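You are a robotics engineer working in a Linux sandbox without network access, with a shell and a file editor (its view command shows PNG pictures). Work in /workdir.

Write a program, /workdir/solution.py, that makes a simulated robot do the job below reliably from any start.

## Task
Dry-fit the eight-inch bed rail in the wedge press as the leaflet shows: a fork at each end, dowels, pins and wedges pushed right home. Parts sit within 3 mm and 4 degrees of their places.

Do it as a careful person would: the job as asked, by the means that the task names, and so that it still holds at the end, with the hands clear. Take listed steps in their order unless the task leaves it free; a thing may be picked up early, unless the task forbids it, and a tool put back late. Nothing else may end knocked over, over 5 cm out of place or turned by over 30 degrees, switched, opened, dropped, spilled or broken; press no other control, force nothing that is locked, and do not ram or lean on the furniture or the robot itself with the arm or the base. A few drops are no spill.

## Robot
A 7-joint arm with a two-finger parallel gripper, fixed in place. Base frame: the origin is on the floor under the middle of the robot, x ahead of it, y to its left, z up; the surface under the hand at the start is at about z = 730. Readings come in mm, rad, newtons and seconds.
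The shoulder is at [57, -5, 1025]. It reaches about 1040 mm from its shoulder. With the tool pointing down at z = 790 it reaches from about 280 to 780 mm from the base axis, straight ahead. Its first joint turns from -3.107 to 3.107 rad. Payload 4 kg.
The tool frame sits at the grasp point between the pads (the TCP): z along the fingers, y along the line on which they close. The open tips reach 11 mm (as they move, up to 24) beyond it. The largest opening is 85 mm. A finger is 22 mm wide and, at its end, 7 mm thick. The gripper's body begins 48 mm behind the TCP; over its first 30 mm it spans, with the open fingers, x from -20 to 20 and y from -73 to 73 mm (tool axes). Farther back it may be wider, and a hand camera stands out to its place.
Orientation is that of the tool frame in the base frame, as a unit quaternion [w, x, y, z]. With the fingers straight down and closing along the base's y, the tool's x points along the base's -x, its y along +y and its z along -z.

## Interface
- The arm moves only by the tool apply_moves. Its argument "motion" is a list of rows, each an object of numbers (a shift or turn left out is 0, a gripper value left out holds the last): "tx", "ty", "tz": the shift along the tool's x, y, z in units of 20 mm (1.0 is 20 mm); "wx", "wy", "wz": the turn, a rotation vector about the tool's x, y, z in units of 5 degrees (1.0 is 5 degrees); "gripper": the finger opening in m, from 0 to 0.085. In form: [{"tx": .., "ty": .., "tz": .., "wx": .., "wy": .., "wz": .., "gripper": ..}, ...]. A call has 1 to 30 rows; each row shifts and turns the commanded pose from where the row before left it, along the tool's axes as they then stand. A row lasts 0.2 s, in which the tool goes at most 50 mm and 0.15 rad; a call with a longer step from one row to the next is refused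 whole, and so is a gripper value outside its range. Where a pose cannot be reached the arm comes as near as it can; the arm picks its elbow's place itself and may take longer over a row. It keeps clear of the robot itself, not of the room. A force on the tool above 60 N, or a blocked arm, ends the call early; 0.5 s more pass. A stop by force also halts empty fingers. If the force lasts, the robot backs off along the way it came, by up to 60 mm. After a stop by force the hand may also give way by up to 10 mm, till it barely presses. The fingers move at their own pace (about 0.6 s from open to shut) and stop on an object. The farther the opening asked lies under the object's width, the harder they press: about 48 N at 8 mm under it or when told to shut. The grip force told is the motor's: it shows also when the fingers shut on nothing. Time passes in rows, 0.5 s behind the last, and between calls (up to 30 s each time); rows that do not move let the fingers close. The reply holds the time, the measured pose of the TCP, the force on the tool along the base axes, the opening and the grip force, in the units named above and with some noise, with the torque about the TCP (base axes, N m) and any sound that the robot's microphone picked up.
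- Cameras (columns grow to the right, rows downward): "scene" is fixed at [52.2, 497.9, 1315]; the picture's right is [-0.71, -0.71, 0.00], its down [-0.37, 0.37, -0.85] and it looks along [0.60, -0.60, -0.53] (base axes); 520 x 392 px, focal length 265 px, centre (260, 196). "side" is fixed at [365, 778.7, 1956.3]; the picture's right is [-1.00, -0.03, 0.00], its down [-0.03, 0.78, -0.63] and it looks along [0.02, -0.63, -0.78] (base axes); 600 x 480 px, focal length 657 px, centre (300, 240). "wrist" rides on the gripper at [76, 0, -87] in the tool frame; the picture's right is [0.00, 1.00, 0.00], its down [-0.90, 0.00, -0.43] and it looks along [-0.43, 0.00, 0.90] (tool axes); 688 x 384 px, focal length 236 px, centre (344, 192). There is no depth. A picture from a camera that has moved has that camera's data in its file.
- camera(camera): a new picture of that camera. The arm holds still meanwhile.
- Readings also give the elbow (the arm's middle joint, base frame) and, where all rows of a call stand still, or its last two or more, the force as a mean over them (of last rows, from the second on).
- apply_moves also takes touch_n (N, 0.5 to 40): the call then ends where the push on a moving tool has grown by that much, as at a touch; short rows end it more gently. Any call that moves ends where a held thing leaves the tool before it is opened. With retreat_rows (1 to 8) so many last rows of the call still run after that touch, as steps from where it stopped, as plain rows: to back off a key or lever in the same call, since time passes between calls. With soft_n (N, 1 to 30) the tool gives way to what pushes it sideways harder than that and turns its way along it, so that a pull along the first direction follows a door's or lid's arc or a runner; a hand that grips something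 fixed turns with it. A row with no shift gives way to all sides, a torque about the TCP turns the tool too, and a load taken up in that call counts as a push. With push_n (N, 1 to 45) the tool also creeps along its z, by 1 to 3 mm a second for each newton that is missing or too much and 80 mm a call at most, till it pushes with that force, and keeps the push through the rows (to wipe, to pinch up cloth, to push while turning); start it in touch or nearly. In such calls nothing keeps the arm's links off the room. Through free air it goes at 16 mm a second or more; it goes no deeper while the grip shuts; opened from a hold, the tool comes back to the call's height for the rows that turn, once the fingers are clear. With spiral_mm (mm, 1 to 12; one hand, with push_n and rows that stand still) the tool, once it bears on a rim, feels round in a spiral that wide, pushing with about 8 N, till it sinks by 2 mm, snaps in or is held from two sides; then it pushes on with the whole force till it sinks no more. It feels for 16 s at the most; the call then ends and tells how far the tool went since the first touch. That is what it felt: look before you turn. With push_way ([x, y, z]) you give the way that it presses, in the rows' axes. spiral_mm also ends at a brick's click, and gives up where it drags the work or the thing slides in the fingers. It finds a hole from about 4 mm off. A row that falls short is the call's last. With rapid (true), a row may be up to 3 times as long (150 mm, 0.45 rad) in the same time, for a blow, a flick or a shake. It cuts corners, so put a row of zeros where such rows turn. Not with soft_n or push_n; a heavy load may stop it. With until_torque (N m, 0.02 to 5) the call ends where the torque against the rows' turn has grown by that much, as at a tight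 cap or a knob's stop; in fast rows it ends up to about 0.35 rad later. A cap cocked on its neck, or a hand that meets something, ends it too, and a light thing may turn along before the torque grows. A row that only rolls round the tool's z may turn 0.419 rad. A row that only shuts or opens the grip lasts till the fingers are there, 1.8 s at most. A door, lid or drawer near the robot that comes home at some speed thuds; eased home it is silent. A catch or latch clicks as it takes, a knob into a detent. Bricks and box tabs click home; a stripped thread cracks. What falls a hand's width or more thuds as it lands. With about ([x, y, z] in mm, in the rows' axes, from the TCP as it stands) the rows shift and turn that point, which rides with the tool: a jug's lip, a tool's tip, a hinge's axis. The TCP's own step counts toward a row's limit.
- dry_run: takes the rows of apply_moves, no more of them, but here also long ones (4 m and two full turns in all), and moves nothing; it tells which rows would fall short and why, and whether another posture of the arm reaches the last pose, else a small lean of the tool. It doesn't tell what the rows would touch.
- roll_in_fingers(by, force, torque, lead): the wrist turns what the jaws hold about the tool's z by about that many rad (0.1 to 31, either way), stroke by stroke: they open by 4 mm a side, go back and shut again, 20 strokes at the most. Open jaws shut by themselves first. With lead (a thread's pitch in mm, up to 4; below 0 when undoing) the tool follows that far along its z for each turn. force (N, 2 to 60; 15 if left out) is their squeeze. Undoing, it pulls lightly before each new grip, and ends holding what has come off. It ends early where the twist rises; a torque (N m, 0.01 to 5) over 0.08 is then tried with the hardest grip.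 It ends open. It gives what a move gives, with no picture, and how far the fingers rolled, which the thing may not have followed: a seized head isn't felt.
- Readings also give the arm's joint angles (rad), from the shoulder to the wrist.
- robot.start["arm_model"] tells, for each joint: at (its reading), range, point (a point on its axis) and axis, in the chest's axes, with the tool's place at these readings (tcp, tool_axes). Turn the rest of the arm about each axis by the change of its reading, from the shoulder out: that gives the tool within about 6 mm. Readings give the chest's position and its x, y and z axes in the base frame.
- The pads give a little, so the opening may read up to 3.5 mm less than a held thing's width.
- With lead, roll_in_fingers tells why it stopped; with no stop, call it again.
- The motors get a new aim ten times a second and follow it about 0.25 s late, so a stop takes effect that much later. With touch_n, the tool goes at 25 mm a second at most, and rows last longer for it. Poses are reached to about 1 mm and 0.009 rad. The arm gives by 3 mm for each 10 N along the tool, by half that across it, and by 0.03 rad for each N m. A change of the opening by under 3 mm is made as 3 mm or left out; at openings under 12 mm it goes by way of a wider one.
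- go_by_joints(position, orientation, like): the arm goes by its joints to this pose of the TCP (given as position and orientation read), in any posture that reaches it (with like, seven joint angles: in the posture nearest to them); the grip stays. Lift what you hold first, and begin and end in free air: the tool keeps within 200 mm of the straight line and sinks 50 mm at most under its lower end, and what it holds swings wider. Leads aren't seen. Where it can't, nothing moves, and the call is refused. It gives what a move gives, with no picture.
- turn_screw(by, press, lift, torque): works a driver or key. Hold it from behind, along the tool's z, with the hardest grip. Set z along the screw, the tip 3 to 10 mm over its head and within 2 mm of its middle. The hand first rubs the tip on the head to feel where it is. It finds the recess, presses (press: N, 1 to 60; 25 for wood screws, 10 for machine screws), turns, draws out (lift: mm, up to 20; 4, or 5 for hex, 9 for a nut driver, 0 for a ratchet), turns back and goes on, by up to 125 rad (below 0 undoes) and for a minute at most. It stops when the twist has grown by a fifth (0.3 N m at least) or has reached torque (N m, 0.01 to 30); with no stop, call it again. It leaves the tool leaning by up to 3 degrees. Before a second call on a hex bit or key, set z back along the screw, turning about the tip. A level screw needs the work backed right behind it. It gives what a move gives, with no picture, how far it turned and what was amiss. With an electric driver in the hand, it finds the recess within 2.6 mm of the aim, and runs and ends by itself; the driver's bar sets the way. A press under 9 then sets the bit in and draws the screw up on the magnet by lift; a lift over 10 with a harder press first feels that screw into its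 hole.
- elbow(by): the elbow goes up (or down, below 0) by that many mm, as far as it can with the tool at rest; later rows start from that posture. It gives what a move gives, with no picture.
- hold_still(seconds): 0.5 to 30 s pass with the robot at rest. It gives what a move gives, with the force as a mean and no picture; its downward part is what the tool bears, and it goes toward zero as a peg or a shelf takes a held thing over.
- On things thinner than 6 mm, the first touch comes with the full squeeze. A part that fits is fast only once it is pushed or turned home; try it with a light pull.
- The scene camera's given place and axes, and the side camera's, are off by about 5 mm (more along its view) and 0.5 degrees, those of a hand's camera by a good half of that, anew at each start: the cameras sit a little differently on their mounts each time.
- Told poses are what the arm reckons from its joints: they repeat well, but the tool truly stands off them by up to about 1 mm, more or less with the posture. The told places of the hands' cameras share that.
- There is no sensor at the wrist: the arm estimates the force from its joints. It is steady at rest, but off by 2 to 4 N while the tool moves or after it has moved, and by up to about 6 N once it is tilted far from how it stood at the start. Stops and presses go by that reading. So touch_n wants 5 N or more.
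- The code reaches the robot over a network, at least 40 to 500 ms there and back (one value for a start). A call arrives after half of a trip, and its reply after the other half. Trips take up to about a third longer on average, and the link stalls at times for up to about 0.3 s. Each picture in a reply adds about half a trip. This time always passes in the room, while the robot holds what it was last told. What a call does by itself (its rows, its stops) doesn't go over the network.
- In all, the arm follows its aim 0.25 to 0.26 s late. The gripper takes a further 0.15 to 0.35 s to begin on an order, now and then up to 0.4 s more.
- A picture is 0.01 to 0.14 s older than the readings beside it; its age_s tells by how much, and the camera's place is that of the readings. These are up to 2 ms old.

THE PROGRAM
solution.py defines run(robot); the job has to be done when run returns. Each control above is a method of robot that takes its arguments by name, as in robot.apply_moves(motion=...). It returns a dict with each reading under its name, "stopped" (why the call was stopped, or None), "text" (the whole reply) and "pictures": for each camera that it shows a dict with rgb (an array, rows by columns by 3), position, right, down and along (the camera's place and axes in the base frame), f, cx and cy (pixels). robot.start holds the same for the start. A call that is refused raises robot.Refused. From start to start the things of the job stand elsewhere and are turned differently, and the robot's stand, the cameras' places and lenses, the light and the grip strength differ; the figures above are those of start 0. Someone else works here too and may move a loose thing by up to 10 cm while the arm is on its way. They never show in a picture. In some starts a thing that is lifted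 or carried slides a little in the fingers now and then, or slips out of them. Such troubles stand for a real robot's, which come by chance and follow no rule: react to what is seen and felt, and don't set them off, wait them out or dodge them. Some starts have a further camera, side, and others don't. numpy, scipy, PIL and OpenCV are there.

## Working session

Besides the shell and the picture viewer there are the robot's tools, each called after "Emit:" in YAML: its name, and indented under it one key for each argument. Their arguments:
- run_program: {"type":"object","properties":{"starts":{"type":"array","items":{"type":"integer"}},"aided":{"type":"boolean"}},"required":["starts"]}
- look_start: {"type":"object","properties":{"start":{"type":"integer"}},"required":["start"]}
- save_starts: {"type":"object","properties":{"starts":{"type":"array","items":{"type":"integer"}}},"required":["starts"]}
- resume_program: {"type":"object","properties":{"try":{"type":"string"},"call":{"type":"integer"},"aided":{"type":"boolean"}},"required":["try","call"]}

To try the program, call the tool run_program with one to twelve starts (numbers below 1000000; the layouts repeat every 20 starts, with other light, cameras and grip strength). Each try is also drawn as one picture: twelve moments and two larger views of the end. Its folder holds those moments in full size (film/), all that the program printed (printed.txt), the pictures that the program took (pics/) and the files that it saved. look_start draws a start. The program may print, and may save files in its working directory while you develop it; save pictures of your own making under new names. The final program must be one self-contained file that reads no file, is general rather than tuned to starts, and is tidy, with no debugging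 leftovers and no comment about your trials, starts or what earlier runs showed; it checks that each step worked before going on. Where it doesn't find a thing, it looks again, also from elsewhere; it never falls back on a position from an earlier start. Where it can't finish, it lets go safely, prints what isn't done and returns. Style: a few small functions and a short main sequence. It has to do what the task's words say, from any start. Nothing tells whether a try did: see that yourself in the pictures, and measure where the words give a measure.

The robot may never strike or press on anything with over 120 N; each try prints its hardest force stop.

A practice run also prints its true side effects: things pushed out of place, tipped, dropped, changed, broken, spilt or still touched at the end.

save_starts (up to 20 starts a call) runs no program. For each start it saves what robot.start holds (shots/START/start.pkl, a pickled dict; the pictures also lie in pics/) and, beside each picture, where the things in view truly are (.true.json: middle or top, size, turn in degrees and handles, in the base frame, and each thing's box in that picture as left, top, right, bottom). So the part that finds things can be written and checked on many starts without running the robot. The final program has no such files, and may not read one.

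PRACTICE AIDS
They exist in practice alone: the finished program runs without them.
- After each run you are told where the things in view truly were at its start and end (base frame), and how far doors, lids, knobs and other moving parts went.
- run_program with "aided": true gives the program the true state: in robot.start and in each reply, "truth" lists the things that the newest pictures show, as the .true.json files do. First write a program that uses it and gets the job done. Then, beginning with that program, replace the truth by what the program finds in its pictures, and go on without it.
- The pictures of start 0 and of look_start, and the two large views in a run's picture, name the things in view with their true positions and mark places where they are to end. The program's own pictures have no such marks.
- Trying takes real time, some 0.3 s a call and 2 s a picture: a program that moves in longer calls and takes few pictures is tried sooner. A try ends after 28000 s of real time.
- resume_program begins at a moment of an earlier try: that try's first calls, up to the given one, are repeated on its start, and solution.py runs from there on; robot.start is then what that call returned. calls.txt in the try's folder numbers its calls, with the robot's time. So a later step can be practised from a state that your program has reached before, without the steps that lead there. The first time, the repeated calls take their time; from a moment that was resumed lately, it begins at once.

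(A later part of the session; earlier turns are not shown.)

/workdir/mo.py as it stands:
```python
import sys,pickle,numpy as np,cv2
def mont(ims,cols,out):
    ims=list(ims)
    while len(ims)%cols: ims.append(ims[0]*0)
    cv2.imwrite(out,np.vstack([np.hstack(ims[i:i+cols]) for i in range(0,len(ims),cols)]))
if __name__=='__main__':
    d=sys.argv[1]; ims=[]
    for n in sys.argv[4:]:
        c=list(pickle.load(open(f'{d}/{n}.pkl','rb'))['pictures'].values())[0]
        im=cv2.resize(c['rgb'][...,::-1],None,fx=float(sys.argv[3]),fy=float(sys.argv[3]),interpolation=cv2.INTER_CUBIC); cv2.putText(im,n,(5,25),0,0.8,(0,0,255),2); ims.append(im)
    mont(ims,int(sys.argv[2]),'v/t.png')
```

```bash
cd /workdir && cat src/f_cell.py src/g_find.py
```

```text
# ---------------------------------------------------------------- the work cell

class Seat:
    """Where a part belongs on its base.

    lead: the shifts from there that lead to it, the last one at its mouth.  short: how far from home
    the fingers let go of it.  enough: how far from home it may be let go of, to be pushed home."""

    def __init__(self, kind, base, place, lead, turns=HALF_TURN, short=0, enough=4):
        self.kind, self.base, self.place, self.lead, self.turns = kind, base, place, np.array(lead, float), turns
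        self.way, self.short, self.enough = -np.round(unit(self.lead[-1])), short, enough
        self.part = None

    def pose(self, away=(0, 0, 0)):
        return self.base.pose @ frame(away) @ self.place

    @property
    def direction(self):
        return self.base.pose[:3, :3] @ self.way

    def path(self):
        return [self.pose(away) for away in self.lead] + [self.pose(-self.short * self.way)]

    def offset(self, pose):
        """How a part at this pose stands off the seat, along and about the base's axes."""
        place = frame(self.place[:3, 3])
        return unframe(inv(self.base.pose @ place) @ pose @ inv(self.place) @ place)

    def left(self, pose):
        """How far a part at this pose has still to go in."""
        return -self.offset(pose)[:3] @ self.way


def make_seats(press, wide):
    """The seats in the order of the leaflet."""
    fork_z = BASE_TOP + WIDE + NARROW - FORK_SLOT
    batten_z = fork_z + FORK_HEIGHT
    return (
        [Seat("wide board", press, shift(z=BASE_TOP), [(0, 66, 62), (0, 0, 62), (0, 0, 44)], enough=20)]
        + [Seat("dowel", wide, shift(x, 0, WIDE - 22), [(-np.sign(x) * 12, 0, 62), (0, 0, 28)], short=6, enough=10)
           for x in DOWEL_HOLES]
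        + [Seat("narrow board", wide, shift(z=WIDE), [(0, 66, 42), (0, 0, 42), (0, 0, 28)], enough=12)]
        + [Seat("fork", press, shift(a * FORK_X, 0, fork_z), [(-a * 30, 0, 115), (0, 0, 96)], enough=20) for a in BOTH]
        + [Seat("batten", press, shift(z=batten_z), [(0, 0, 85), (0, 0, 66)], enough=12)]
        + [Seat("pin", press, frame((a * POST_X, POST_FRONT, PIN_Z), (0, 0, 90)), [(0, 100, 0), (0, 79, 0)], ROLLS, 0, 20)
           for a in BOTH]
        + [Seat("wedge", press, frame((a * POST_OUTER, 0, batten_z + BATTEN_HEIGHT), (0, 0, 90 - a * 90)),
                [(a * 78, 0, 16), (a * 72, 0, 2)], [np.eye(4)], 20, 28) for a in BOTH])


class Cell:
    """The robot with what it knows of the bench."""

    def __init__(self, robot):
        self.arm, self.parts = Arm(robot), make_parts()
        self.press, self.leaflet = Thing("press", PRESS, PINE), Thing("leaflet", LEAFLET)
        self.block, self.cradle = Thing("dowel block", DOWEL_BLOCK, BEECH), Thing("pin cradle", PIN_CRADLE, BEECH)
        self.bench, self.walls, self.rack = Thing("bench", BENCH), Thing("walls", WALL_AND_SHELVES), Thing("rack", RACK)
        self.room = [self.bench, self.walls, self.rack, Thing("robot", ROBOT_COLUMN, pose=np.eye(4))]
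        self.sight = Sight([self.press, self.leaflet, self.block, self.cradle] + self.parts,
                           inv(self.arm.tool) @ camera_pose(robot.start["pictures"]["wrist"]))
        self.seats = make_seats(self.press, self.parts[0])
        self.held, self.first_views = None, []

    @property
    def slipped(self):
        return self.held is not None and self.arm.opening < self.held.hold.width - 4.5

    def loose(self, kind=None):
        return [part for part in self.parts
                if kind in (None, part.name) and all(seat.part is not part for seat in self.seats)]

    def obstacles(self, *but):
        return [t for t in self.room + self.sight.things if t.pose is not None and t.grip is None and t not in but]

    def space(self):
        return Space(self.obstacles(), self.arm.opening, self.held)

    def tool_at(self, seat, away=(0, 0, 0)):
        """The tool pose that has the held part this far from its seat."""
        return seat.pose(away) @ inv(self.held.grip)

    def shifted_to(self, seat, away):
        """The aim that brings the held part there by a mere shift, as the arm scatters anew with each turn."""
        aim = self.arm.aim.copy()
        aim[:3, 3] = seat.pose(away)[:3, 3] - self.arm.tool[:3, :3] @ self.held.grip[:3, 3]
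        return aim

    def travel(self, goal, floor=BENCH_Z + 170):
        self.arm.lift_elbow()
        self.arm.glide(*self.space().route(self.arm.aim, goal, floor))

    def look(self):
        """Take a picture, and learn from the press in it where the tool stands."""
        picture = self.arm.robot.camera(camera="wrist")["pictures"]["wrist"]
        told = camera_pose(picture) @ inv(self.sight.told_mount)
        view = View(picture, told, self.arm.opening)
        if self.first_views:
            known = self.press.pose
            self.sight.refine(self.press, [view], np.repeat([0.4, 0.03], 3), (3, 2, 1.5))
            self.arm.register(known @ inv(self.press.pose))
            self.press.pose = known
            view.tool = view.hand.pose = self.arm.offset @ told
        return view

    def views_from(self, poses):
        """Views from those of the poses that there is room for."""
        for pose in poses:
            if self.space().gap(pose) > 15:
                with contextlib.suppress(Trouble):
                    self.travel(pose)
                yield self.look()

    def views_of(self, place, height, yaws=None):
        """Views of a place from this height over it or more, from those sides that the arm gets to."""
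        for yaw in bearing(place) + np.array([135, 45, -45, -135]) if yaws is None else yaws:
            poses = (raised(tool_pose(place, yaw) @ shift(0.4 * (z - place[2]) - 60), z)
                     for z in np.arange(min(place[2] + height, BENCH_Z + 400), BENCH_Z + 440, 30))
            yield from itertools.islice(self.views_from(poses), 1)

    def places(self):
        """Places from over which the whole bench is seen."""
        return apply(self.press.pose, [(-350, 70, 0), (-90, 90, 0), (170, 90, 0), (300, -90, 0), (40, -150, 0)])

# ---------------------------------------------------------------- finding things

# Tool places, yaws and tilts in the press's frame.
VIEWPOINTS = (((-250, 150, 400), 150, 15), ((-380, 60, 350), 180, 10), ((-130, 0, 370), 180, 20), ((130, 0, 370), 180, 0),
              ((250, 110, 400), -150, 15), ((0, 60, 370), -90, 0), ((-200, 110, 400), -60, 15), ((-130, 0, 370), 0, 0),
              ((130, 0, 370), 0, 0), ((330, 40, 380), 0, 20), ((60, 130, 400), 20, 15))


def calibrate(cell, views):
    """Fit the press and the camera's mount to the views. Tells whether they bear the press out."""
    sight, press = cell.sight, cell.press
    if press.pose[:2, 1] @ (press.centre - SHOULDER)[:2] > 0:
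        press.pose = press.pose @ spin(z=180)
    press.pose[2, 3], sight.mount, sight.clarity = BENCH_Z, sight.told_mount, 1.0
    sight.refine(press, views, (10, 10, 0.03, 0.2, 0.2, 5), (10, 8, 6, 5, 4, 3, 2.5, 1.5, 1.5), (3, 0.4))
    sight.clarity = sight.merit(press, views)
    print("  PRESS", sight.clarity, unframe(press.pose), len(views)) #D
    cell.bench.pose = cell.walls.pose = cell.rack.pose = press.pose
    return sight.clarity > 0.5


def find_press(cell):
    """Look for the press from where the hand starts, then from elsewhere. Gives views from all round it."""
    arm, sight, press, start = cell.arm, cell.sight, cell.press, bearing(cell.arm.aim[:3, 3])
    arm.move(shift(z=max(0, BENCH_Z + 440 - arm.aim[2, 3])) @ arm.aim)
    with contextlib.suppress(arm.robot.Refused):
        arm.take_posture(from_polar(start, 360, BENCH_Z + 440, start - 120, 10))
    views = []
    for angle in (start, start / 2 - 20, start / 2 + 20, 50):
        cell.bench.pose = cell.walls.pose = cell.rack.pose = press.pose = None
        views += cell.views_from(from_polar(angle, 360, BENCH_Z + 440, angle + twist, 10) for twist in (-120, 0, 120))
        sight.balance(views)
        if sight.search(press, views, shift(300, -100, BENCH_Z), (500, 700)) and calibrate(cell, views):
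            stands = [polar(press.pose @ tool_pose(place, yaw, tilt)) for place, yaw, tilt in VIEWPOINTS]
            around = list(cell.views_from(from_polar(a, np.clip(r, 330, 560), *rest) for a, r, *rest in stands))
            if around and calibrate(cell, around):
                sight.balance(around)
                return around
    raise Stuck("the press is not found")


def survey(cell):
    """Find the press and the things round it, with further views for what isn't seen at once."""
    sight, views = cell.sight, find_press(cell)
    ground, places = cell.press.pose, list(cell.places())
    cell.first_views = views
    cell.leaflet.pose = sight.ranked(cell.leaflet, views, [(1, ground @ shift(x, -80)) for x in range(-520, -300, 12)],
                                     tries=20)[0][1]
    for thing in [cell.block, cell.cradle] + [part for part in cell.parts if part.name != "dowel"]:
        while sight.search(thing, views, ground @ shift(-50), (600, 300)) < 0.42:
            thing.pose = None
            if not places:
                raise Stuck(f"the {thing.name} is not found")
            views += cell.views_of(places.pop(), 340)
        print("  found", thing.name, round(sight.merit(thing, views), 2), unframe(inv(ground) @ thing.pose)) #D
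        cell.block.hides_others = cell.cradle.hides_others = False
    for dowel, place in zip(cell.loose("dowel"), DOWEL_SEATS):
        dowel.pose = cell.block.pose @ frame(place)


def lose(part):
    part.lost = True
    raise Trouble(f"the {part.name} is not where it was")


def confirm(cell, part, view, ends=True):
    """Refit a part where it was seen last. The ends of a long one may be out of view."""
    before = part.pose
    cell.sight.refine(part, [view], (10 if ends else 0.1, 10, 0.3, 0.03, 0.03, 10))
    merit = min(cell.sight.merit(part, [view], axis) for axis in (None, 0 if ends and part.long else None))
    print("   sees", cell.arm.robot.n, part.name, round(merit, 2), unframe(inv(before) @ part.pose)) #D
    if merit < 0.38:
        part.pose = before
        lose(part)


def landing(cell, part):
    """The pose that the part has when it has dropped straight down."""
    falling, obstacles = copy.copy(part), cell.obstacles(part)
    while falling.gap(*obstacles) > -1.5 and falling.centre[2] > BENCH_Z:
        falling.pose = shift(z=-1.5) @ falling.pose
    return shift(z=2) @ falling.pose


def evidence(cell, part, views, former):
    """How much better these views show the part than the first views do, unless it is at a former place."""
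    stayed = any(norm(part.centre - apply(pose, part.shape.middle)) < part.shape.radius / 2 for pose in former)
    twins = [other for other in cell.obstacles(part) if other.name == part.name]
    if part.gap(*cell.obstacles(part)) > 6 or part.gap(*twins) < -3:
        return 0
    return cell.sight.merit(part, views) - (0.2 if stayed else cell.sight.merit(part, cell.first_views))


def candidates(cell, part, views, place, hints):
    """Lists of poses of a part near this place: as hinted or flat on the bench, then on or against other things."""
    sight = cell.sight
    guesses = [guess for rest in part.lies + [part.rest]
               for guess in sight.guesses(part, views, frame(place), (170 + part.shape.radius,) * 2, rest)]
    yield sight.ranked(part, views, [(1, pose) for pose in hints] + guesses, tries=14)
    if not part.long:
        places = place + np.mgrid[-170:171:4, -170:171:4, 4.5:110:4].reshape(3, -1).T
        yield sight.ranked(part, views, sight.tumbled(part, views, places), (5, 5, 5, 10, 10, 10), 30)


def find(cell, part):
    """Look for a part that has been moved or has fallen: round where it was seen last, then all over the bench."""
    last, former = np.r_[part.centre[:2], BENCH_Z], [pose for pose in (part.pose, part.origin) if pose is not None]
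    hints = former + [landing(cell, part)]
    cell.travel(raised(cell.arm.aim, BENCH_Z + 360, True))
    cell.arm.set_fingers(85)
    for place in [last] + sorted(cell.places(), key=lambda place: norm(place - last)):
        part.pose = None
        views = list(cell.views_of(place, 330))
        for fits in candidates(cell, part, views, place, hints) if views else ():
            fits = [(evidence(cell, part, views, former), part.pose) for _, part.pose in fits]
            print("   flat", [(round(float(m), 2), apply(inv(cell.press.pose) @ p, part.shape.middle).round()) for m, p in sorted(fits, key=lambda fit: -fit[0])[:3]]) #D
            for _, part.pose in sorted((fit for fit in fits if fit[0] > 0.2), key=lambda fit: -fit[0])[:2]:
                close = list(cell.views_of(part.centre, 70 + 1.2 * part.shape.radius)) + views
                merit = cell.sight.fit_freely(part, close)
                print("  find", cell.arm.robot.n, part.name, round(merit, 2), round(evidence(cell, part, close, former), 2), apply(inv(cell.press.pose), part.centre), part.pose[2, :3]) #D
                if merit > 0.6 and evidence(cell, part, close, former) > 0.3:
                    part.lost = False
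                    return
    part.pose = None
    raise Stuck(f"the {part.name} is not found")


def inspect(cell, seat):
    """See how a part stands off its seat."""
    part, before = seat.part, seat.part.pose
    for view in cell.views_of(part.centre, 130, heading(cell.press.pose[:3, 0]) + np.array([-90, 0, 180])):
        cell.sight.refine(part, [view], (2 if part.long else 5, 0.05, 1, 0.1, 0.3, 0.1))
        merit = cell.sight.merit(part, [view])
        print("  seated", cell.arm.robot.n, part.name, round(merit, 2), seat.offset(part.pose)) #D
        if merit > 0.45:
            return seat.offset(part.pose)
        part.pose = before
    lose(part)
```

```bash
cd /workdir && cat src/h_job.py; cat dev.py t1.py t4.py mk.sh lr.sh lg.sh
```

```text
# ---------------------------------------------------------------- handling parts

PECKS = ((0, 0), (0.9, 0), (-0.9, 0), (0, 1.2), (0, -1.2), (1.8, 0), (-1.8, 0))


def spot(cell, part, pose):
    """A seat for setting the part down at this pose."""
    mouth = 42 if part.long else 8 if pose is not part.origin else 20
    return Seat(part.name, cell.press, inv(cell.press.pose) @ pose, [(0, 0, mouth + 32), (0, 0, mouth)], HALF_TURN[:1])


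def open_poses(part, rest, press, obstacles):
    """Poses of the part on the open bench, from where it is easily gripped, the nearest first."""
    space, parked, middle = Space(obstacles, 85), copy.copy(part), apply(rest, part.shape.middle) * (1, 1, 0)
    places = apply(press.pose, np.mgrid[-520:340:50, -170:180:40, 0:1].reshape(3, -1).T)
    for place, yaw in itertools.product(sorted(places, key=lambda place: norm(place - part.centre)), range(0, 360, 45)):
        parked.pose = frame(place, (0, 0, heading(press.pose[:3, 0]) + yaw)) @ frame(-middle) @ rest
        over = (tool_pose(parked.centre + (0, 0, 45), heading(parked.pose[:3, 1]) + side) for side in CROSSWISE)
        if parked.gap(*[t for t in obstacles if t.name != "bench"]) > 28 and min(map(space.gap, over)) > 15:
            yield parked.pose


def parkings(cell, part, rest, obstacles):
    """Plans and places for setting the part down in the open in this way."""
    choices = [hold for hold in part.spare if (rest @ hold.tool)[2, 2] < -0.42]
    picks = [plan for plan in grasps(part, choices, obstacles)
             if Space([part], plan.hold.opening).gap(plan.pose @ plan.hold.tool) > 1]
    for pose in open_poses(part, rest, cell.press, obstacles) if picks else ():
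        if plan := best_plan(picks, spot(cell, part, pose), obstacles):
            yield plan, spot(cell, part, pose)


def park_upright(cell, part):
    """A plan and a spot for setting the part down upright in the open, or None."""
    choices = itertools.islice(parkings(cell, part, part.lies[0], cell.obstacles(part)), 12)
    return min(choices, key=lambda choice: choice[0].cost, default=None)


def park_lying(cell, part, seat):
    """A plan and a spot for laying a fallen part down so that it can be gripped better, or None."""
    obstacles, parked = cell.obstacles(part), copy.copy(part)
    for rest in part.lies[1:2]:
        for plan, parking in itertools.islice(parkings(cell, part, rest, obstacles), 60):
            parked.pose = parking.pose()
            if plan_fitting(parked, seat, obstacles) or any(parkings(cell, parked, part.lies[0], obstacles)):
                return plan, parking
    return None


def choose(cell, seat):
    """The next plan and its goal: the seat, else a spot for a part that is hard to grip or that is in its way."""
    parts = cell.loose(seat.kind)
    plans = filter(None, (plan_fitting(part, seat, cell.obstacles(part)) for part in parts))
    plan = next(plans, None) if len(parts) > 2 else min(plans, key=lambda plan: plan.cost, default=None)
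    if plan:
        return plan, seat
    beside = sorted((part for part in cell.loose() if 25 > part.gap(*parts) and part not in parts),
                    key=lambda part: part.gap(*parts))
    for choice in itertools.chain((park_upright(cell, part) or park_lying(cell, part, seat) for part in parts),
                                  (park_upright(cell, part) for part in beside)):
        if choice:
            return choice
    raise Stuck(f"the {seat.kind} can't be gripped")


def approach(cell, part, hold):
    """Bring the open fingers near a part, and see on the way just where it lies."""
    cell.arm.set_fingers(hold.opening)
    near = part.pose @ hold.tool @ shift(z=-45)
    if part.long:
        sides = heading(part.pose[:3, 0]) + np.array(CROSSWISE)
        views = cell.views_of(part.centre, 180, sorted(sides, key=lambda yaw: abs(wrap(yaw - bearing(part.centre)))))
    else:
        ways = (cell.space().climb(near, max(near[2, 3] + 50, BENCH_Z + 170), margin) for margin in MARGINS)
        cell.travel(next(filter(None, ways), [near])[-1])
        views = [cell.look()]
    for view in itertools.islice(views, 1):
        confirm(cell, part, view)
    cell.travel(part.pose @ hold.tool @ shift(z=-45), 0)
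    confirm(cell, part, cell.look(), not part.long)


def take(cell, plan):
    """Pick up a part."""
    arm, (_, part, part.pose, hold) = cell.arm, plan
    print("  hold", part.name, round(plan.cost, 1), tool_angles(part.pose @ hold.tool), hold.opening) #D
    part.tried += (part.pose @ hold.tool,)
    approach(cell, part, hold)
    arm.move(part.pose @ hold.tool @ shift(z=-25), part.pose @ hold.tool, touch_n=10)
    if norm((arm.tool - part.pose @ hold.tool)[:3, 3]) < 3.5:
        arm.set_fingers(0)
    print("  shut", arm.opening, arm.reading["gripper_force"], arm.force) #D
    if not -4.5 < arm.opening - hold.width < 2:
        arm.set_fingers(hold.opening)
        arm.glide(arm.aim @ shift(z=-45))
        lose(part)
    view = cell.look()
    off = unframe(inv(view.tool) @ part.pose @ hold.tool)
    part.grip = frame(off[:3] * (1, 0, 1), off[3:] * (0, 1, 0)) @ inv(hold.tool)
    part.hold, part.origin, cell.held = hold, part.pose, part
    cell.sight.refine(part, [view], (hold.play ** 0.5, 0.4, 1, 0.01, 0.7 * hold.play, 0.1), (4, 2.5, 1.5, 1.5))
    arm.glide(shift(z=20) @ arm.aim, step=10)
    arm.glide(shift(z=25) @ arm.aim)
    check_grip(cell)


def check_grip(cell):
    """See how the part sits in the fingers. Gives the view, and how far the part has moved in them."""
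    part, before = cell.held, cell.held.grip
    if cell.slipped:
        raise Trouble(f"the {part.name} has slipped out")
    view = cell.look()
    cell.sight.refit_held(part, view)
    moved = norm(apply(part.grip, part.shape.corners) - apply(before, part.shape.corners), axis=1).max()
    print("   grip", cell.arm.robot.n, part.name, round(moved, 1), unframe(inv(before @ part.pivot(view.tool)) @ part.grip @ part.pivot(view.tool)), cell.arm.opening) #D
    if moved > 2.5: print("  SLID", cell.arm.robot.n, part.name, round(moved, 1)) #D
    return view, moved


def bring(cell, seat):
    """Carry the held part to the mouth of its seat."""
    cell.travel(cell.tool_at(seat, seat.lead[0]))
    for away in seat.lead[1:]:
        check_grip(cell)
        if not cell.arm.move(cell.tool_at(seat, away), touch_n=8):
            raise Trouble(f"the {seat.kind} met something on its way")
        cell.arm.settle()


def feel_in(cell, seat, aside):
    """Feel the held part into its seat from a little aside, as far as it goes with ease. Gives the way left."""
    arm, part, mouth = cell.arm, cell.held, seat.lead[-1]
    view, moved = check_grip(cell)
    if seat.base is not cell.press:
        cell.sight.refine(seat.base, [view], (0.5, 0.4, 0.1, 0.05, 0.02, 0.05), (2.5, 1.5, 1.5))
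    if moved > 1:
        arm.glide(cell.tool_at(seat, mouth + aside))
    print("  mouth", seat.offset(arm.tool @ part.grip) - np.r_[mouth, 0, 0, 0]) #D
    start = cell.shifted_to(seat, mouth + aside)
    goal = cell.shifted_to(seat, (mouth * (seat.way == 0) + aside) / 2 - seat.short * seat.way)
    if arm.move(start, frame(12 * seat.direction) @ start, step=1.5, touch_n=8):
        if not part.long or check_grip(cell)[1] < 3.5:
            arm.move(frame(2.5 * seat.direction) @ goal, touch_n=9)
    way_left = (goal - arm.tool)[:3, 3]
    left, entered = way_left @ seat.direction, -mouth @ seat.way - seat.short - (14 if part.long else 10)
    print("  in", seat.kind, aside, seat.offset(arm.tool @ part.grip), arm.force, str(arm.reading["stopped"])[:20]) #D
    if 4 < left < entered and norm(np.cross(way_left, seat.direction)) < 3:
        left = arm.shove(goal, seat.direction, 4, 24)
        arm.move(frame(-left * seat.direction) @ goal)
    return left + seat.short


def enter(cell, seat):
    """Bring the held part into its seat, far enough to let go of it."""
    bring(cell, seat)
    for aside in np.array(PECKS) @ np.eye(3)[seat.way == 0][::-1]:
        if feel_in(cell, seat, aside) < seat.enough and not cell.slipped:
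            return
        cell.arm.glide(cell.tool_at(seat, seat.lead[-1] + aside))
    raise Trouble(f"the {seat.kind} doesn't go in")


def let_go(cell):
    """Open the fingers and draw them clear of the part."""
    arm, part, cell.held = cell.arm, cell.held, None
    part.pose, part.grip = arm.tool @ part.grip, None
    arm.set_fingers(part.hold.width + 8)
    arm.glide(next(tool for tool in (arm.aim @ shift(z=-back) for back in itertools.count(25, 5))
                   if part.gap(Thing("hand", gripper_shape(0), pose=tool)) > 4))


def set_down(cell, place):
    """Set the held part down. It has to be found anew, as it may settle in another way."""
    enter(cell, place)
    cell.held.lost = True
    let_go(cell)


def empty_hand(cell):
    """After a trouble: take note of a part that has slipped out, or put the held one back."""
    part = cell.held
    if cell.slipped:
        part.pose, part.grip, part.lost, cell.held = cell.arm.tool @ part.grip, None, True, None
    elif part is not None:
        set_down(cell, spot(cell, part, part.origin))


def plan_poke(cell, seat):
    """The best tool pose at which the shut fingers touch the back of the part when it is home."""
    back, way, tips = apply(seat.pose(), seat.part.back), seat.direction, finger_reach(0)
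    along = way if seat.way[2] == 0 else cell.press.pose[:3, 0]
    space, pokes = Space(cell.obstacles(seat.part), 0), []
    for side, tilt in itertools.product(BOTH, range(-25, 26, 5)):
        yaw, slope = heading(side * along), np.tan(np.radians(side * tilt))
        if seat.way[2]:
            poke = tool_pose(back, yaw, tilt) @ shift(z=-tips - 3 * abs(slope))
        else:
            poke = tool_pose(back + 15 * (way * min(0, slope) - (0, 0, 1)), yaw, tilt) @ shift(-11.3 * side, 0, -tips)
        cost = space.cost([poke, frame(-(seat.enough + 6) * way) @ poke])
        pokes.append((cost + abs(tilt) + abs(tool_angles(poke) - tool_angles(cell.arm.aim))[0] / 60, poke))
    return min(pokes, key=lambda choice: choice[0])[1]


def press_home(cell, seat):
    """Push the part in with the shut fingers. Tells whether they felt it stop at home."""
    arm, part, way = cell.arm, seat.part, seat.direction
    poke, left = plan_poke(cell, seat), seat.left(part.pose)
    arm.set_fingers(0)
    cell.travel(frame(-(left + 7) * way) @ poke, 0)
    for _ in range(4):
        arm.move(frame(-(min(left, 6) + 1 if seat.kind == "wedge" else left + 1) * way) @ poke, step=5)
        left = arm.shove(poke, way, 2.5, 50 if seat.way[2] else 24)
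        arm.move(frame(-(max(left, 0) + 8) * way) @ poke)
        arm.settle()
        if left < 2.5:
            break
    arm.glide(shift(z=30) @ arm.aim)
    part.pose = frame(-max(left, 0) * way) @ seat.pose()
    return -4 < left < 2.5


# ---------------------------------------------------------------- the job

def fill(cell, seat):
    """Put a part into the seat. One that can't be gripped for it is first set down in a better way."""
    for _ in range(5):
        for part in cell.parts:
            if part.lost:
                find(cell, part)
        plan, goal = choose(cell, seat)
        if goal is not seat: print("  PARK", plan.part.name, goal.place[:3, 3], goal.place[2, :3]) #D
        take(cell, plan)
        if goal is seat:
            enter(cell, seat)
            seat.part = plan.part
            return let_go(cell)
        set_down(cell, goal)
    raise Stuck(f"the {seat.kind} can't be gripped for its place")


def is_home(cell, seat):
    """Push the part home where that is needed, and check it. A fork that stands aside is to be placed again."""
    pushed = seat.kind in ("dowel", "pin", "wedge")
    felt = (pushed or seat.left(seat.part.pose) > 2.5) and press_home(cell, seat)
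    if felt and pushed:
        return True
    if abs(inspect(cell, seat)[0]) > 2.3 and seat.kind == "fork":
        seat.part = None
        return False
    return felt or (not pushed and seat.left(seat.part.pose) < 2.5)


def complete(cell, seat):
    """Fit a part into the seat, and try again after a trouble."""
    for _ in range(7):
        try:
            empty_hand(cell)
            if seat.part is None or seat.part.lost:
                seat.part = None
                fill(cell, seat)
            if is_home(cell, seat):
                seat.part.pose = seat.part.pose if seat.kind == "wide board" else seat.pose()
                return
        except Trouble as trouble:
            print("  TROUBLE", cell.arm.robot.n, trouble, cell.arm.opening) #D
            print(f"Trying again: {trouble}.")
    raise Stuck(f"the {seat.kind} doesn't go home")


def withdraw(cell):
    """Set down what is still held, and take the hand up and clear."""
    arm = cell.arm
    arm.aim = arm.tool
    try:
        empty_hand(cell)
    except Trouble:
        if cell.held is not None:
            arm.move(shift(z=BENCH_Z - arm.aim[2, 3]) @ arm.aim, touch_n=8)
            let_go(cell)
    cell.travel(raised(arm.aim, BENCH_Z + 400, True))


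def run(robot):
    cell = Cell(robot)
    left = list(cell.seats)
    try:
        survey(cell)
        while left:
            complete(cell, left[0])
            left.pop(0)
    except (Stuck, Trouble, robot.Refused) as reason:
        print(f"Stopped: {reason}. Not fitted: {', '.join(seat.kind for seat in left)}.")
    try:
        withdraw(cell)
    except (Trouble, robot.Refused) as reason:
        print(f"The hand is not clear: {reason}.")

VERB=False
import builtins
def print(*a,**k):
    k.pop('flush',None)
    with open('log.txt','a') as f: builtins.print(*a,file=f,**k)
import re,pickle,json,time,os,copy,traceback
np.set_printoptions(precision=2,suppress=True,linewidth=200)
class Tap:
    def __init__(s,robot,n=0): s.r=robot; s.n=n; s.start=robot.start; s.Refused=robot.Refused; s.log=[]
    def __getattr__(s,k):
        f=getattr(s.r,k)
        def g(**a):
            r=f(**a); s.n+=1; s.last=r
            if k=='apply_moves':
                t=[l for l in r['text'].split('\n') if l and not re.match(r'(time_s|position|orientation|wrist_|opening|gripper_force|joint angles|elbow|chest)',l)]
                t=' | '.join(t)
                if t and (VERB or re.search('short|reach|limit|thud|click|sound|block|left the',t)): print('  TEXT',s.n,t[:400],np.array(r['joint angles']))
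            return r
        return g
def state(c):
    return dict(mount=c.sight.mount,told=c.sight.told_mount,cast=c.sight.cast,sharp=c.sight.clarity,aim=c.arm.aim,offset=c.arm.offset,reading={k:v for k,v in c.arm.reading.items() if k!='pictures'},
        things=[{k:(list(v) if k=='hold' and v else v) for k,v in t.__dict__.items() if k in('pose','grip','hides_others','hold','lost','origin','tried')} for t in c.sight.things],
        seats=[(None if s.part is None else c.parts.index(s.part),None) for s in c.seats],n=c.arm.robot.n)
def restore(c,d):
    c.sight.mount,c.sight.told_mount,c.sight.cast,c.sight.clarity,c.arm.aim,c.arm.offset,c.arm.reading=[d[k] for k in('mount','told','cast','sharp','aim','offset','reading')]
    for t,x in zip(c.sight.things,d['things']): t.__dict__.update(x)
    for s,(i,turn) in zip(c.seats,d['seats']): 
        s.part=None if i is None else c.parts[i]
    c.first_views=c.first_views or [None]; c.sight.clarity=c.sight.clarity or 1.0
    c.held=next((t for t in c.parts if t.grip is not None),None)
    c.bench.pose=c.walls.pose=c.rack.pose=c.press.pose
    for t in c.parts:
        if isinstance(t.hold,list): t.hold=Hold(*(t.hold+[0.25])[:5])
def mark(c,name):
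    pickle.dump(state(c),open(f'state_{name}.pkl','wb')); print(f'== {name} call {c.arm.robot.n} t={c.arm.reading.get("time_s")} cpu={time.process_time():.0f}',flush=True)
_look=Cell.look
def look(c):
    v=_look(c); n=c.arm.robot.n
    pickle.dump((c.arm.robot.last['pictures']['wrist'],v.tool,dict(state(c),truth=c.arm.robot.last.get('truth'))),open(f'look_{n:04d}.pkl','wb')); return v
Cell.look=look
def begin(robot,path=None):
    if path is None: return Cell(Tap(robot))
    d=pickle.load(open(path,'rb')); d=d[2] if isinstance(d,tuple) else d; t=Tap(robot,d['n']); t.start=dict(d['reading'],pictures={'wrist':dict(position=(0,0,0),right=(1,0,0),down=(0,1,0),along=(0,0,1))}); c=Cell(t); restore(c,d); c.first_views=first_views(os.path.dirname(path)); return c
TN={'wide cherry board':'wide board','narrow cherry board':'narrow board','shouldered batten':'batten','walnut fork':'fork','steel pin':'pin','red wedge':'wedge','fluted dowel':'dowel'}
_look2=Cell.look
def look(c):
    v=_look2(c); tr=c.arm.robot.last.get('truth')
    if tr and c.first_views and c.parts[-1].pose is not None:
        tr=tr['things'] if isinstance(tr,dict) else tr
        for t in tr:
            k=TN.get(t['name'])
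            if not k: continue
            cand=[(np.array(t['centre'])-apply(p.pose_at(v.tool),p.shape.middle),p) for p in c.parts if p.name==k and p.pose is not None]
            if not cand: continue
            d,p=min(cand,key=lambda x:norm(x[0]))
            if p.grip is not None: print('   true held',c.arm.robot.n,k,v.tool[:3,:3].T@d,'tilt',t['tilt'])
            elif norm(d)>4: print('   TRUE off',c.arm.robot.n,k,d,t['yaw'],t['tilt'],t['foot_top_z'])
    return v
Cell.look=look

def first_views(run):
    import glob
    L=[pickle.load(open(f,'rb')) for f in sorted(glob.glob(run+'/look_00[0123]*.pkl'))]
    return [View(p,t,85) for p,t,d in L if d['things'][2]['pose'] is None][-11:]
_find=find
def find(c,part):
    try: _find(c,part)
    finally:
        tr=c.arm.robot.last.get('truth') or []; tr=tr['things'] if isinstance(tr,dict) else tr
        T=[t for t in tr if TN.get(t['name'])==part.name and all(norm(np.array(t['centre'])-p.centre)>8 for p in c.parts if p is not part and p.pose is not None)]
        print('  find truth',[(apply(inv(c.press.pose),t['centre']).round(),t['tilt']) for t in T])
_complete=complete
def complete(c,s):
    i=c.seats.index(s)
    if i==0: mark(c,0)
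    _complete(c,s); mark(c,i+1)
_run=run
def run(robot):
    _run(Tap(robot))
    for l in open('log.txt'):
        if l.startswith(('Stopped','The hand')): builtins.print(l)
# drop harness: the fingers open once on the way, for the seats in DROPS
DROPS=[1,2,3,4,5,6]
_bring=bring; DONE=set()
def bring(c,seat):
    i=c.seats.index(seat) if seat in c.seats else -1
    if i in DROPS and i not in DONE:
        DONE.add(i); arm=c.arm; part=c.held; rng=np.random.default_rng(int(abs(c.press.pose[0,3])*1000)+i)
        way=[arm.aim]+c.space().route(arm.aim,c.tool_at(seat,seat.lead[0]),BENCH_Z+170)
        ps=[p for a,b in zip(way,way[1:]) for p in between(a,b,30,6.5)]; k=int(rng.random()*len(ps))
        if k: arm.follow(ps[:k])
        arm.set_fingers(part.hold.width+14); arm.reading=arm.robot.hold_still(seconds=1); arm.set_fingers(0)
        print('  DROP',arm.robot.n,part.name,apply(inv(c.press.pose)@arm.tool@part.grip,part.shape.middle)); raise Trouble('dropped')
    _bring(c,seat)
def run(robot):
    _run(Tap(robot))
    for l in open('log.txt'):
        if l.startswith(('Stopped','The hand')): builtins.print(l)
_c2=complete
def complete(c,s):
    if c.seats.index(s)>max(DROPS): raise Stuck('harness end')
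    try: _c2(c,s)
    except Stuck as e:
        print('GAVE UP',c.arm.robot.n,e); mark(c,f'stuck{c.seats.index(s)}'); empty_hand(c)
        for p in c.loose(s.kind)[:1]:
            p.lost=False; s.part=p
_loose=Cell.loose
def loose(c,kind=None):
    L=_loose(c,kind); return [p for p in L if p.tried and kind] or L
Cell.loose=loose
cd /workdir; cat src/*.py dev.py ${1:-t1.py} > solution.py; python -c "import solution"
# recovery log
grep -E "^  (in |TROUBLE|find|SLID|PARK|DROP|hold|shut|TEXT)|^Stopped|^   (flat|tumbled)|^GAVE|Error|Traceback|^==" $1/log.txt | grep -v "snap\|TROUBLE.*dropped" | sed 's/  */ /g; s/\[ /[/g; s/array//g; s/joints allow[^|]*|//' | awk '/^ in /{sub(/\] \[[^]]*\] [^]]*$/,"]"); printf "%s ", $0; next} /^ (hold|shut)/{printf "%s;", $0; next} /^==/{print "== " $2; next} {print}' | cut -c1-${2:-260}
# compact log: lg.sh rundir
grep -E "^  (press|in |seated|TROUBLE|find|SLID|PARK|DROP)|^Stopped|^   (flat|tumbled)|^GAVE|Error|Traceback|TRUE" $1/log.txt | sed 's/  */ /g; s/\[ /[/g' | awk '/^ press/{printf "%s%s ", $2,($3=="False"?"!":""); next} /^ in /{sub(/\] \[.*/,"]"); printf "%s ", $0; next} /TRUE/{k=$4 $5 $6 $7; if(!(k in S)){S[k]=1; print}; next} {print}' | cut -c1-${2:-330}
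```

```bash
cd /workdir && cat sh.py o33.py ed.py; sh lr.sh runs/032_start183 330 | head -80
```

```text
# usage: sh.py run scale cols crop(x0,y0,x1,y1) n...
import glob,pickle,sys
for f in sorted(glob.glob('/workdir/src/*.py')): exec(open(f).read())
exec(open('/workdir/dev.py').read())
from mo import mont
print=builtins.print
class R: Refused=Exception; start=dict(position=(0,0,0),orientation=(1,0,0,0),pictures={'wrist':dict(position=(0,0,0),right=(1,0,0),down=(0,1,0),along=(0,0,1))})
def get(run,n):
    p,tool,d=pickle.load(open(glob.glob(f'/workdir/runs/{run}/look_{int(n):04d}.pkl')[0],'rb')); c=Cell(Tap(R)); restore(c,d); return c,View(p,tool,c.arm.opening),p
def draw(c,v,p,sc,crop,dots=True):
    im=cv2.resize(p['rgb'][...,::-1],None,fx=sc,fy=sc,interpolation=cv2.INTER_CUBIC); si=c.sight
    for t in si.things:
        if t.pose is None or not dots: continue
        for q in v.pixels(apply(si.in_camera(t,v),t.shape.points[si.visible_edges(t,v)])): cv2.circle(im,tuple((((q+.5)*sc-.5)*16).astype(int)),9,(0,255,0) if t.grip is None else (255,0,255),-1,cv2.LINE_AA,4)
    return im[int(crop[1]*sc):int(crop[3]*sc),int(crop[0]*sc):int(crop[2]*sc)].copy()
if __name__=='__main__':
    ims=[]
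    for n in sys.argv[5:]:
        im=draw(*get(sys.argv[1],n.rstrip('r')),float(sys.argv[2]),eval(sys.argv[4]),n[-1]!='r'); cv2.putText(im,n,(5,25),0,0.8,(0,0,255),2); ims.append(im)
    mont(ims,int(sys.argv[3]),'/workdir/v/t.png')
from sh import *
for run in sorted(glob.glob('runs/02[89]*')):
    L=open(run+'/log.txt').read().split('\n'); name=run[5:]; FV=None
    ns=[int(f[-8:-4]) for f in sorted(glob.glob(run+'/look_*.pkl'))]
    for i,l in enumerate(L):
        m=re.match(r'  find (\d+) (\w+) ([\d.]+)',l)
        if not m or not L[i+1].startswith('  find truth') or float(m[3])<0.6: continue
        n=int(m[1]); k=ns.index(n)
        if k+1>=len(ns): continue
        c,v,p=get(name,ns[k+1]); FV=FV or first_views(run)
        ctr=np.array(re.search(r'\[(.*?)\]',l)[1].split(),float)
        part=min((q for q in c.parts if q.pose is not None),key=lambda q:norm(apply(inv(c.press.pose),q.centre)-ctr))
        close=[get(name,j)[1] for j in ns[k-3:k+1]]
        cols=[]
        for v in close:
            pts=apply(c.sight.in_camera(part,v),part.shape.flesh); ok=v.shows(pts)
            if ok.any(): cols.append(c.sight.likeness(v,part.colour).flat[v.index(v.pixels(pts[ok]))].mean())
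        print(name,n,m[2],m[3],'close %.2f first %.2f'%(c.sight.merit(part,close),c.sight.merit(part,FV)),np.array(cols),ctr.round(),'moved',round(norm(apply(part.origin,part.shape.middle)-part.centre)) if part.origin is not None else None,L[i+1][13:80])
def sub(f,a,b):
    f='/workdir/'+f; s=open(f).read(); assert s.count(a)==1,(f,a,s.count(a)); open(f,'w').write(s.replace(a,b))
== 0
 hold wide board 1.1 [-44.98 -0. 0. ] 34; shut 19.6 63.5 [2. -0.3 0.7]; in wide board [0. 0. 0.] [0.64 -0.48 0.76 0.14 -0.17 0.18] == 1
 hold dowel 28.8 [-104.93 -10. -0. ] 24; shut 9.6 63.6 [0.9 0.9 0.3]; TEXT 71 mean force: [-0.91, 0.86, -0.17] |  heard: thud [-1.26 0.63 0.16 0.78 -0. 1.88 0.56]
 DROP 73 dowel [-226.12 100.18 354.65]
 flat [(0.72, ([-231., 100., 22.])), (0.26, ([-281., 170., 26.])), (0.15, ([-270., 162., 5.]))]
 find 95 dowel 0.91 0.81 [-230.86 99.68 22.57] [-0. 0. 1.]
 find truth [(([-231., 100., 22.]), 0)]
 hold dowel 23.5 [-116.95 -20. -0. ] 24; shut 9.2 63.2 [1. 3.2 -1. ]; in dowel [0. 0. 0.] [-0.42 -0.99 6.91 -0.21 0.08 -0.17] == 2
 hold dowel 27.9 [-164.93 -20. -0.01] 24; shut 9.6 63.6 [2.1 -0.5 -0.3]; TEXT 143 mean force: [2.71, 0.37, 0.07] |  heard: thud, thud [-1.11 0.55 0.17 0.97 -0.43 1.71 -1.33]
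 DROP 145 dowel [-47.03 12.23 354.07]
 flat [(0.88, ([-66., 105., 5.])), (0.23, ([-277., 117., 26.])), (0.14, ([-116., 235., 4.]))]
 find 169 dowel 1.01 1.01 [-65.87 105.17 5.16] [-1. 0. 0.]
 find truth [(([-66., 105., 5.]), 90)]
 PARK dowel [-42. 110. 4.65] [-1. -0. -0.]
 hold dowel 44.1 [-76.03 -0. -0. ] 22; shut 9.2 63.7 [0.7 -1.3 -0.1]; in dowel [0. 0. 0.] [0.04 -0.28 0.85 -0.21 0.12 0.15]  flat [(0.73, ([-19., 111., 5.])), (0.12, ([-276., 129., 4.])), (0.11, ([-57., 95., 6.]))]
 find 210 dowel 1.02 0.82 [-19.75 110.52 5.12] [-1. -0. 0.]
 find truth [(([-20., 111., 5.]), 90)]
 hold dowel 96.2 [45.25 60. -0. ] 22; shut 9.6 63.8 [1.7 2.2 0.2]; in dowel [0. 0. 0.] [-0.42 -0.67 7.41 -0.15 -0.03 -0.01] == 3
 hold dowel 9.6 [-14.93 -0. 0. ] 24; shut 9.6 63.5 [1.6 -0.5 1.6]; TEXT 261 mean force: [0.42, -1.22, 0.17] |  heard: thud, thud [-1.12 0.56 -0.14 0.9 0.07 1.68 1.71]
 DROP 263 dowel [-83.73 9.06 353.35]
 flat [(0.76, ([-83., 140., 4.])), (0.13, ([-326., 170., 26.])), (0.08, ([-17., 235., 4.]))]
 find 285 dowel 0.96 0.91 [-83.41 140.4 4.65] [-1. -0. 0.]
 find truth [(([-84., 141., 5.]), 90)]
 PARK dowel [-42. 110. 4.65] [-1. -0. -0.]
 hold dowel 45.6 [-49. 0. -0.] 22; shut 9.2 63.4 [2.2 -0.8 0.3]; in dowel [0. 0. 0.] [-0.28 -0.87 0.38 -0.02 -0.08 0. ]  flat [(0.66, ([-20., 109., 5.])), (0.1, ([-269., 130., 4.])), (0.08, ([-281., 124., 4.]))]
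 find 326 dowel 0.91 0.71 [-20.29 109.08 4.91] [-1. 0. 0.]
 find truth [(([-21., 109., 5.]), 90)]
 hold dowel 98.4 [45.27 60. 0. ] 22; shut 9.2 63.3 [3.9 1.2 1. ]; in dowel [0. 0. 0.] [0.36 -0.42 14.85 0.04 0.13 -0.04] == 4
 hold dowel 8.9 [-74.93 -0.01 -0. ] 24; shut 9.6 63.9 [0.6 0. 2.1]; TEXT 385 mean force: [0.2, -1.53, 1.5] |  heard: thud | stops so far: 1, the hardest at 60 N [-0.94 0.56 0.44 0.92 -0.23 1.7 -0.58]
 DROP 387 dowel [-127.13 23.07 353.93]
 flat [(0.12, ([-325., 125., 26.])), (0.06, ([-270., 16., 5.])), (0.03, ([-61., 219., 3.]))]
 flat [(0.26, ([-133., 26., 20.])), (0.24, ([-132., 28., 30.])), (0.19, ([-123., 37., 39.]))]
 find 409 dowel 0.62 0.2 [-127.43 30.12 27.88] [-0.96 0. 0.29]
 find 420 dowel 0.62 0.2 [-133.8 26.6 27.9] [-0.98 -0. -0.17]
 flat [(0.24, ([-320., 116., 26.])), (0.12, ([-267., 10., 5.])), (0.11, ([-325., 114., 5.]))]
 find 441 dowel 0.38 0.18 [-322.86 115.17 25.8 ] [-0. -0. 1.]
 flat [(0.24, ([-127., 33., 24.])), (0.22, ([29., 27., 32.])), (0.18, ([36., 27., 18.]))]
 find 453 dowel 0.54 0.23 [-127.75 31.76 24.38] [-0.77 -0. 0.64]
 find 465 dowel 0.41 0.07 [32.86 27.55 31.12] [-0.89 0.01 -0.45]
 flat [(0.44, ([-365., 117., 5.])), (0.3, ([-381., 132., 5.])), (0.27, ([-381., 162., 5.]))]
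 find 486 dowel 0.51 0.01 [-363.35 115.23 16.09] [-1. -0. 0.]
 find 498 dowel 0.57 -0.2 [-380.63 131.87 18.07] [-1. 0. 0.]
 flat [(0.12, ([-305., 13., 30.])), (0.1, ([-435., -90., 56.])), (0.1, ([-409., -95., 60.]))]
 flat [(0.78, ([1., -51., 3.])), (0.74, ([141., -51., 3.])), (0.57, ([-117., -51., 4.]))]
 find 519 dowel 0.89 0.89 [2.35 -50.69 1.4 ] [-1. -0. -0.]
 find truth [(([-115., 19., 39.]), 23)]
GAVE UP 519 the dowel can't be gripped
== stuck4
 hold dowel 12.7 [-134.93 -0. -0.01] 24; shut 9.6 63.4 [0.4 0.7 0.3]; TEXT 534 mean force: [0.87, -1.22, 1.29] |  heard: thud | stops so far: 1, the hardest at 60 N [-1.52 0.62 0.34 0.8 -0.2 1.75 -0.58]
 DROP 536 dowel [-369.05 169.08 353.82]
 flat [(0.33, ([-378., 169., 39.])), (0.32, ([-372., 169., 26.])), (0.11, ([-270., 165., 5.]))]
 find 559 dowel 0.45 0.22 [-379.11 170.3 34.12] [-0.13 0. 0.99]
 find 571 dowel 0.6 0.4 [-369.65 169.06 18.12] [-0.21 -0. 0.98]
 find truth [(([-396., 169., 15.]), 125), (([-115., 19., 39.]), 23)]
 hold dowel 64.1 [-143.73 -27.18 -0.08] 22; TROUBLE 575 the dowel is not where it was 22.4
 flat [(0.39, ([-370., 169., 18.])), (0.36, ([-371., 169., 26.])), (0.15, ([-285., 180., 5.]))]
 find 599 dowel 0.64 0.44 [-368.77 169.13 17.04] [-0.26 -0. 0.97]
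 find truth [(([-396., 169., 15.]), 125), (([-115., 19., 39.]), 23)]
 hold dowel 65.3 [-175.32 -12.94 -7.6 ] 22; TROUBLE 605 the dowel is not where it was 22.4
 flat [(0.32, ([-370., 169., 27.])), (0.29, ([-372., 169., 17.])), (0.16, ([-287., 181., 5.]))]
 find 629 dowel 0.56 0.36 [-369.61 168.91 18.37] [-0.21 0. 0.98]
 find 641 dowel 0.6 0.4 [-368.85 168.81 16.25] [-0.29 0. 0.96]
 find truth [(([-396., 169., 15.]), 125), (([-115., 19., 39.]), 23)]
 hold dowel 66.8 [36.68 16.86 -0. ] 22; shut 0.0 50.9 [0.7 -0.5 -0.4]; TROUBLE 653 the dowel is not where it was 22.0
 flat [(0.46, ([-368., 169., 16.])), (0.32, ([-371., 169., 26.])), (0.16, ([-378., 164., 5.]))]
 find 675 dowel 0.6 0.4 [-367.83 168.87 14.08] [-0.37 0. 0.93]
 find 687 dowel 0.6 0.4 [-369.77 169.11 18.85] [-0.21 0. 0.98]
 find truth [(([-396., 169., 15.]), 125), (([-115., 19., 39.]), 23)]
 hold dowel 34.1 [37.96 1.84 -0.07] 24; TEXT 697 mean force: [-0.47, -0.42, 1.48] |  stops so far: 1, the hardest at 60 N | stopped in row 1: the held thing left the tool; the commanded pose is now the measured one [-1.77 0.9 -0.17 1.4 0.14 0.88 2.27]
 shut 0.0 50.8 [-0.6 -0.4 1.5]; TROUBLE 699 the dowel is not where it was 24.0
 flat [(0.32, ([-377., 164., 5.])), (0.29, ([-371., 169., 19.])), (0.29, ([-370., 169., 26.]))]
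 find 721 dowel 0.74 -0.08 [-380.57 163.11 17.59] [-1. 0. 0.]
 find 733 dowel 0.51 0.31 [-368.8 168.98 16.75] [-0.32 0. 0.95]
 flat [(0.22, ([-305., 18., 25.])), (0.12, ([-306., 25., 26.])), (0.11, ([-305., 26., 27.]))]
 find 745 dowel 0.65 0.14 [-305.34 17.27 24.05] [-1. -0. -0.]
 flat [(0.34, ([-369., 169., 18.])), (0.28, ([-369., 170., 26.])), (0.26, ([-382., 133., 5.]))]
 find 767 dowel 0.47 0.27 [-369.57 168.93 19.3 ] [-0.24 -0. 0.97]
 find 779 dowel 0.45 0.25 [-369.3 169.02 23.66] [-0. -0. 1.]
 flat [(0.15, ([-412., -100., 68.])), (0.13, ([-435., -90., 57.])), (0.12, ([-309., 15., 39.]))]
 flat [(0.22, ([-370., 169., 19.])), (0.16, ([-370., 170., 27.])), (0.09, ([-340., 130., 5.]))]
```

```bash
cd /workdir && grep -n -B12 -A6 "blocked" runs/032_start185/log.txt | cut -c1-300 | head -90
```

```text
230-  find truth [(array([  32., -134.,    5.]), 90)]
231-  PARK dowel [ 230.  -130.    -0.2] [ 0. -0.  1.]
232-  hold dowel 40.5 [-135.36  -30.      0.  ] 22
233-  ELBOW 368 93.20165349308293 [-0.372, 1.007, 0.653, 1.063, -0.574, 1.239, -2.056]
234-   -> 6.591866392144907 [-0.611, 0.948, 0.082, 1.045, -0.072, 1.148, -2.339]
235-   sees 371 dowel 0.76 [ 0.   -0.37  0.78 -0.31  0.    0.  ]
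236-  ELBOW 371 55.176471477546 [-1.133, 0.929, -0.332, 1.049, -0.271, 1.276, -1.354]
237-   -> 27.48823071826021 [-1.054, 0.908, -0.148, 1.058, -0.419, 1.302, -1.269]
238-   sees 374 dowel 0.76 [0.02 0.02 0.46 0.23 0.   0.  ]
239-  shut 9.1 55.2 [-1.5  0.9  1.2]
240-   true held 380 dowel [-2.22 -0.24  1.65] tilt 90
241-   grip 380 dowel 0.0 [0.   0.02 0.01 0.   0.   0.  ] 9.1
242:  TEXT 382 joints allow a turn about the tool's z of: [5.411, -1.92] | the forearm leant on something, up to 21 N | stops so far: 1 | stopped in row 19: the arm was blocked (forearm on something outside); the commanded pose is now the measured one [-1.22  1.39 -1.02  1.19 -0.03  0.84  1.7 ]
243:  TROUBLE 382 the arm was stopped on its way: stopped in row 19: the arm was blocked (forearm on something outside); the commanded pose is now the measured one 9.1
244:Trying again: the arm was stopped on its way: stopped in row 19: the arm was blocked (forearm on something outside); the commanded pose is now the measured one.
245-  ELBOW 382 199.83138754294015 [-1.22, 1.393, -1.018, 1.19, -0.033, 0.84, 1.696]
246-   -> 12.348378152014737 [-0.824, 1.141, -0.03, 1.215, -1.119, 1.189, 2.288]
247-   true held 386 dowel [-2.15  0.03  0.71] tilt 89
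248-   grip 386 dowel 0.0 [ 0.   -0.03  0.01 -0.    0.    0.  ] 9.1
249-   true held 388 dowel [-1.89  0.39  1.43] tilt 89
250-   grip 388 dowel 0.0 [-0.    0.03 -0.02  0.   -0.   -0.  ] 9.1
--
263-   -> 57.50348084595509 [-0.841, 0.981, -0.346, 1.037, 0.309, 1.171, 2.206]
264-  find 415 dowel 0.95 0.75 [  29.54 -134.7     5.  ] [-1.  0. -0.]
265-  find truth [(array([  31., -135.,    5.]), 90)]
266-  PARK dowel [ 230.  -130.    -0.2] [ 0. -0.  1.]
267-  hold dowel 52.3 [-135.39  -30.      0.  ] 22
268-  ELBOW 416 97.43428243152225 [-0.361, 1.012, 0.686, 1.066, -0.6, 1.244, -2.042]
269-   -> 17.0085776772456 [-0.579, 0.946, 0.155, 1.054, -0.136, 1.147, -2.302]
270-   sees 419 dowel 0.86 [ 0.   -0.21  0.77 -0.05  0.    0.  ]
271-   sees 421 dowel 0.77 [0.02 0.03 0.44 0.2  0.   0.  ]
272-  shut 9.1 54.2 [0.7 1.6 2.3]
273-   true held 427 dowel [-2.22 -0.12  1.21] tilt 90
274-   grip 427 dowel 0.1 [0.   0.05 0.04 0.   0.   0.  ] 9.1
275:  TEXT 429 joints allow a turn about the tool's z of: [5.236, -1.92] | the forearm leant on something, up to 25 N | stops so far: 2 | stopped in row 19: the arm was blocked (forearm on something outside); the commanded pose is now the measured one [-1.23  1.41 -1.08  1.19  0.09  0.84  1.6 ]
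276:  TROUBLE 429 the arm was stopped on its way: stopped in row 19: the arm was blocked (forearm on something outside); the commanded pose is now the measured one 9.1
277:Trying again: the arm was stopped on its way: stopped in row 19: the arm was blocked (forearm on something outside); the commanded pose is now the measured one.
278-  ELBOW 429 211.84675310978562 [-1.23, 1.408, -1.08, 1.192, 0.086, 0.841, 1.597]
279-   -> 29.011223181541457 [-0.862, 1.133, -0.122, 1.211, -1.021, 1.127, 2.225]
280-   true held 433 dowel [-1.81  0.35  1.24] tilt 90
281-   grip 433 dowel 0.0 [0.   0.03 0.03 0.   0.   0.  ] 9.1
282-   true held 435 dowel [-2.09 -0.55  0.98] tilt 90
283-   grip 435 dowel 0.0 [-0.    0.03 -0.02  0.   -0.   -0.  ] 9.1
```

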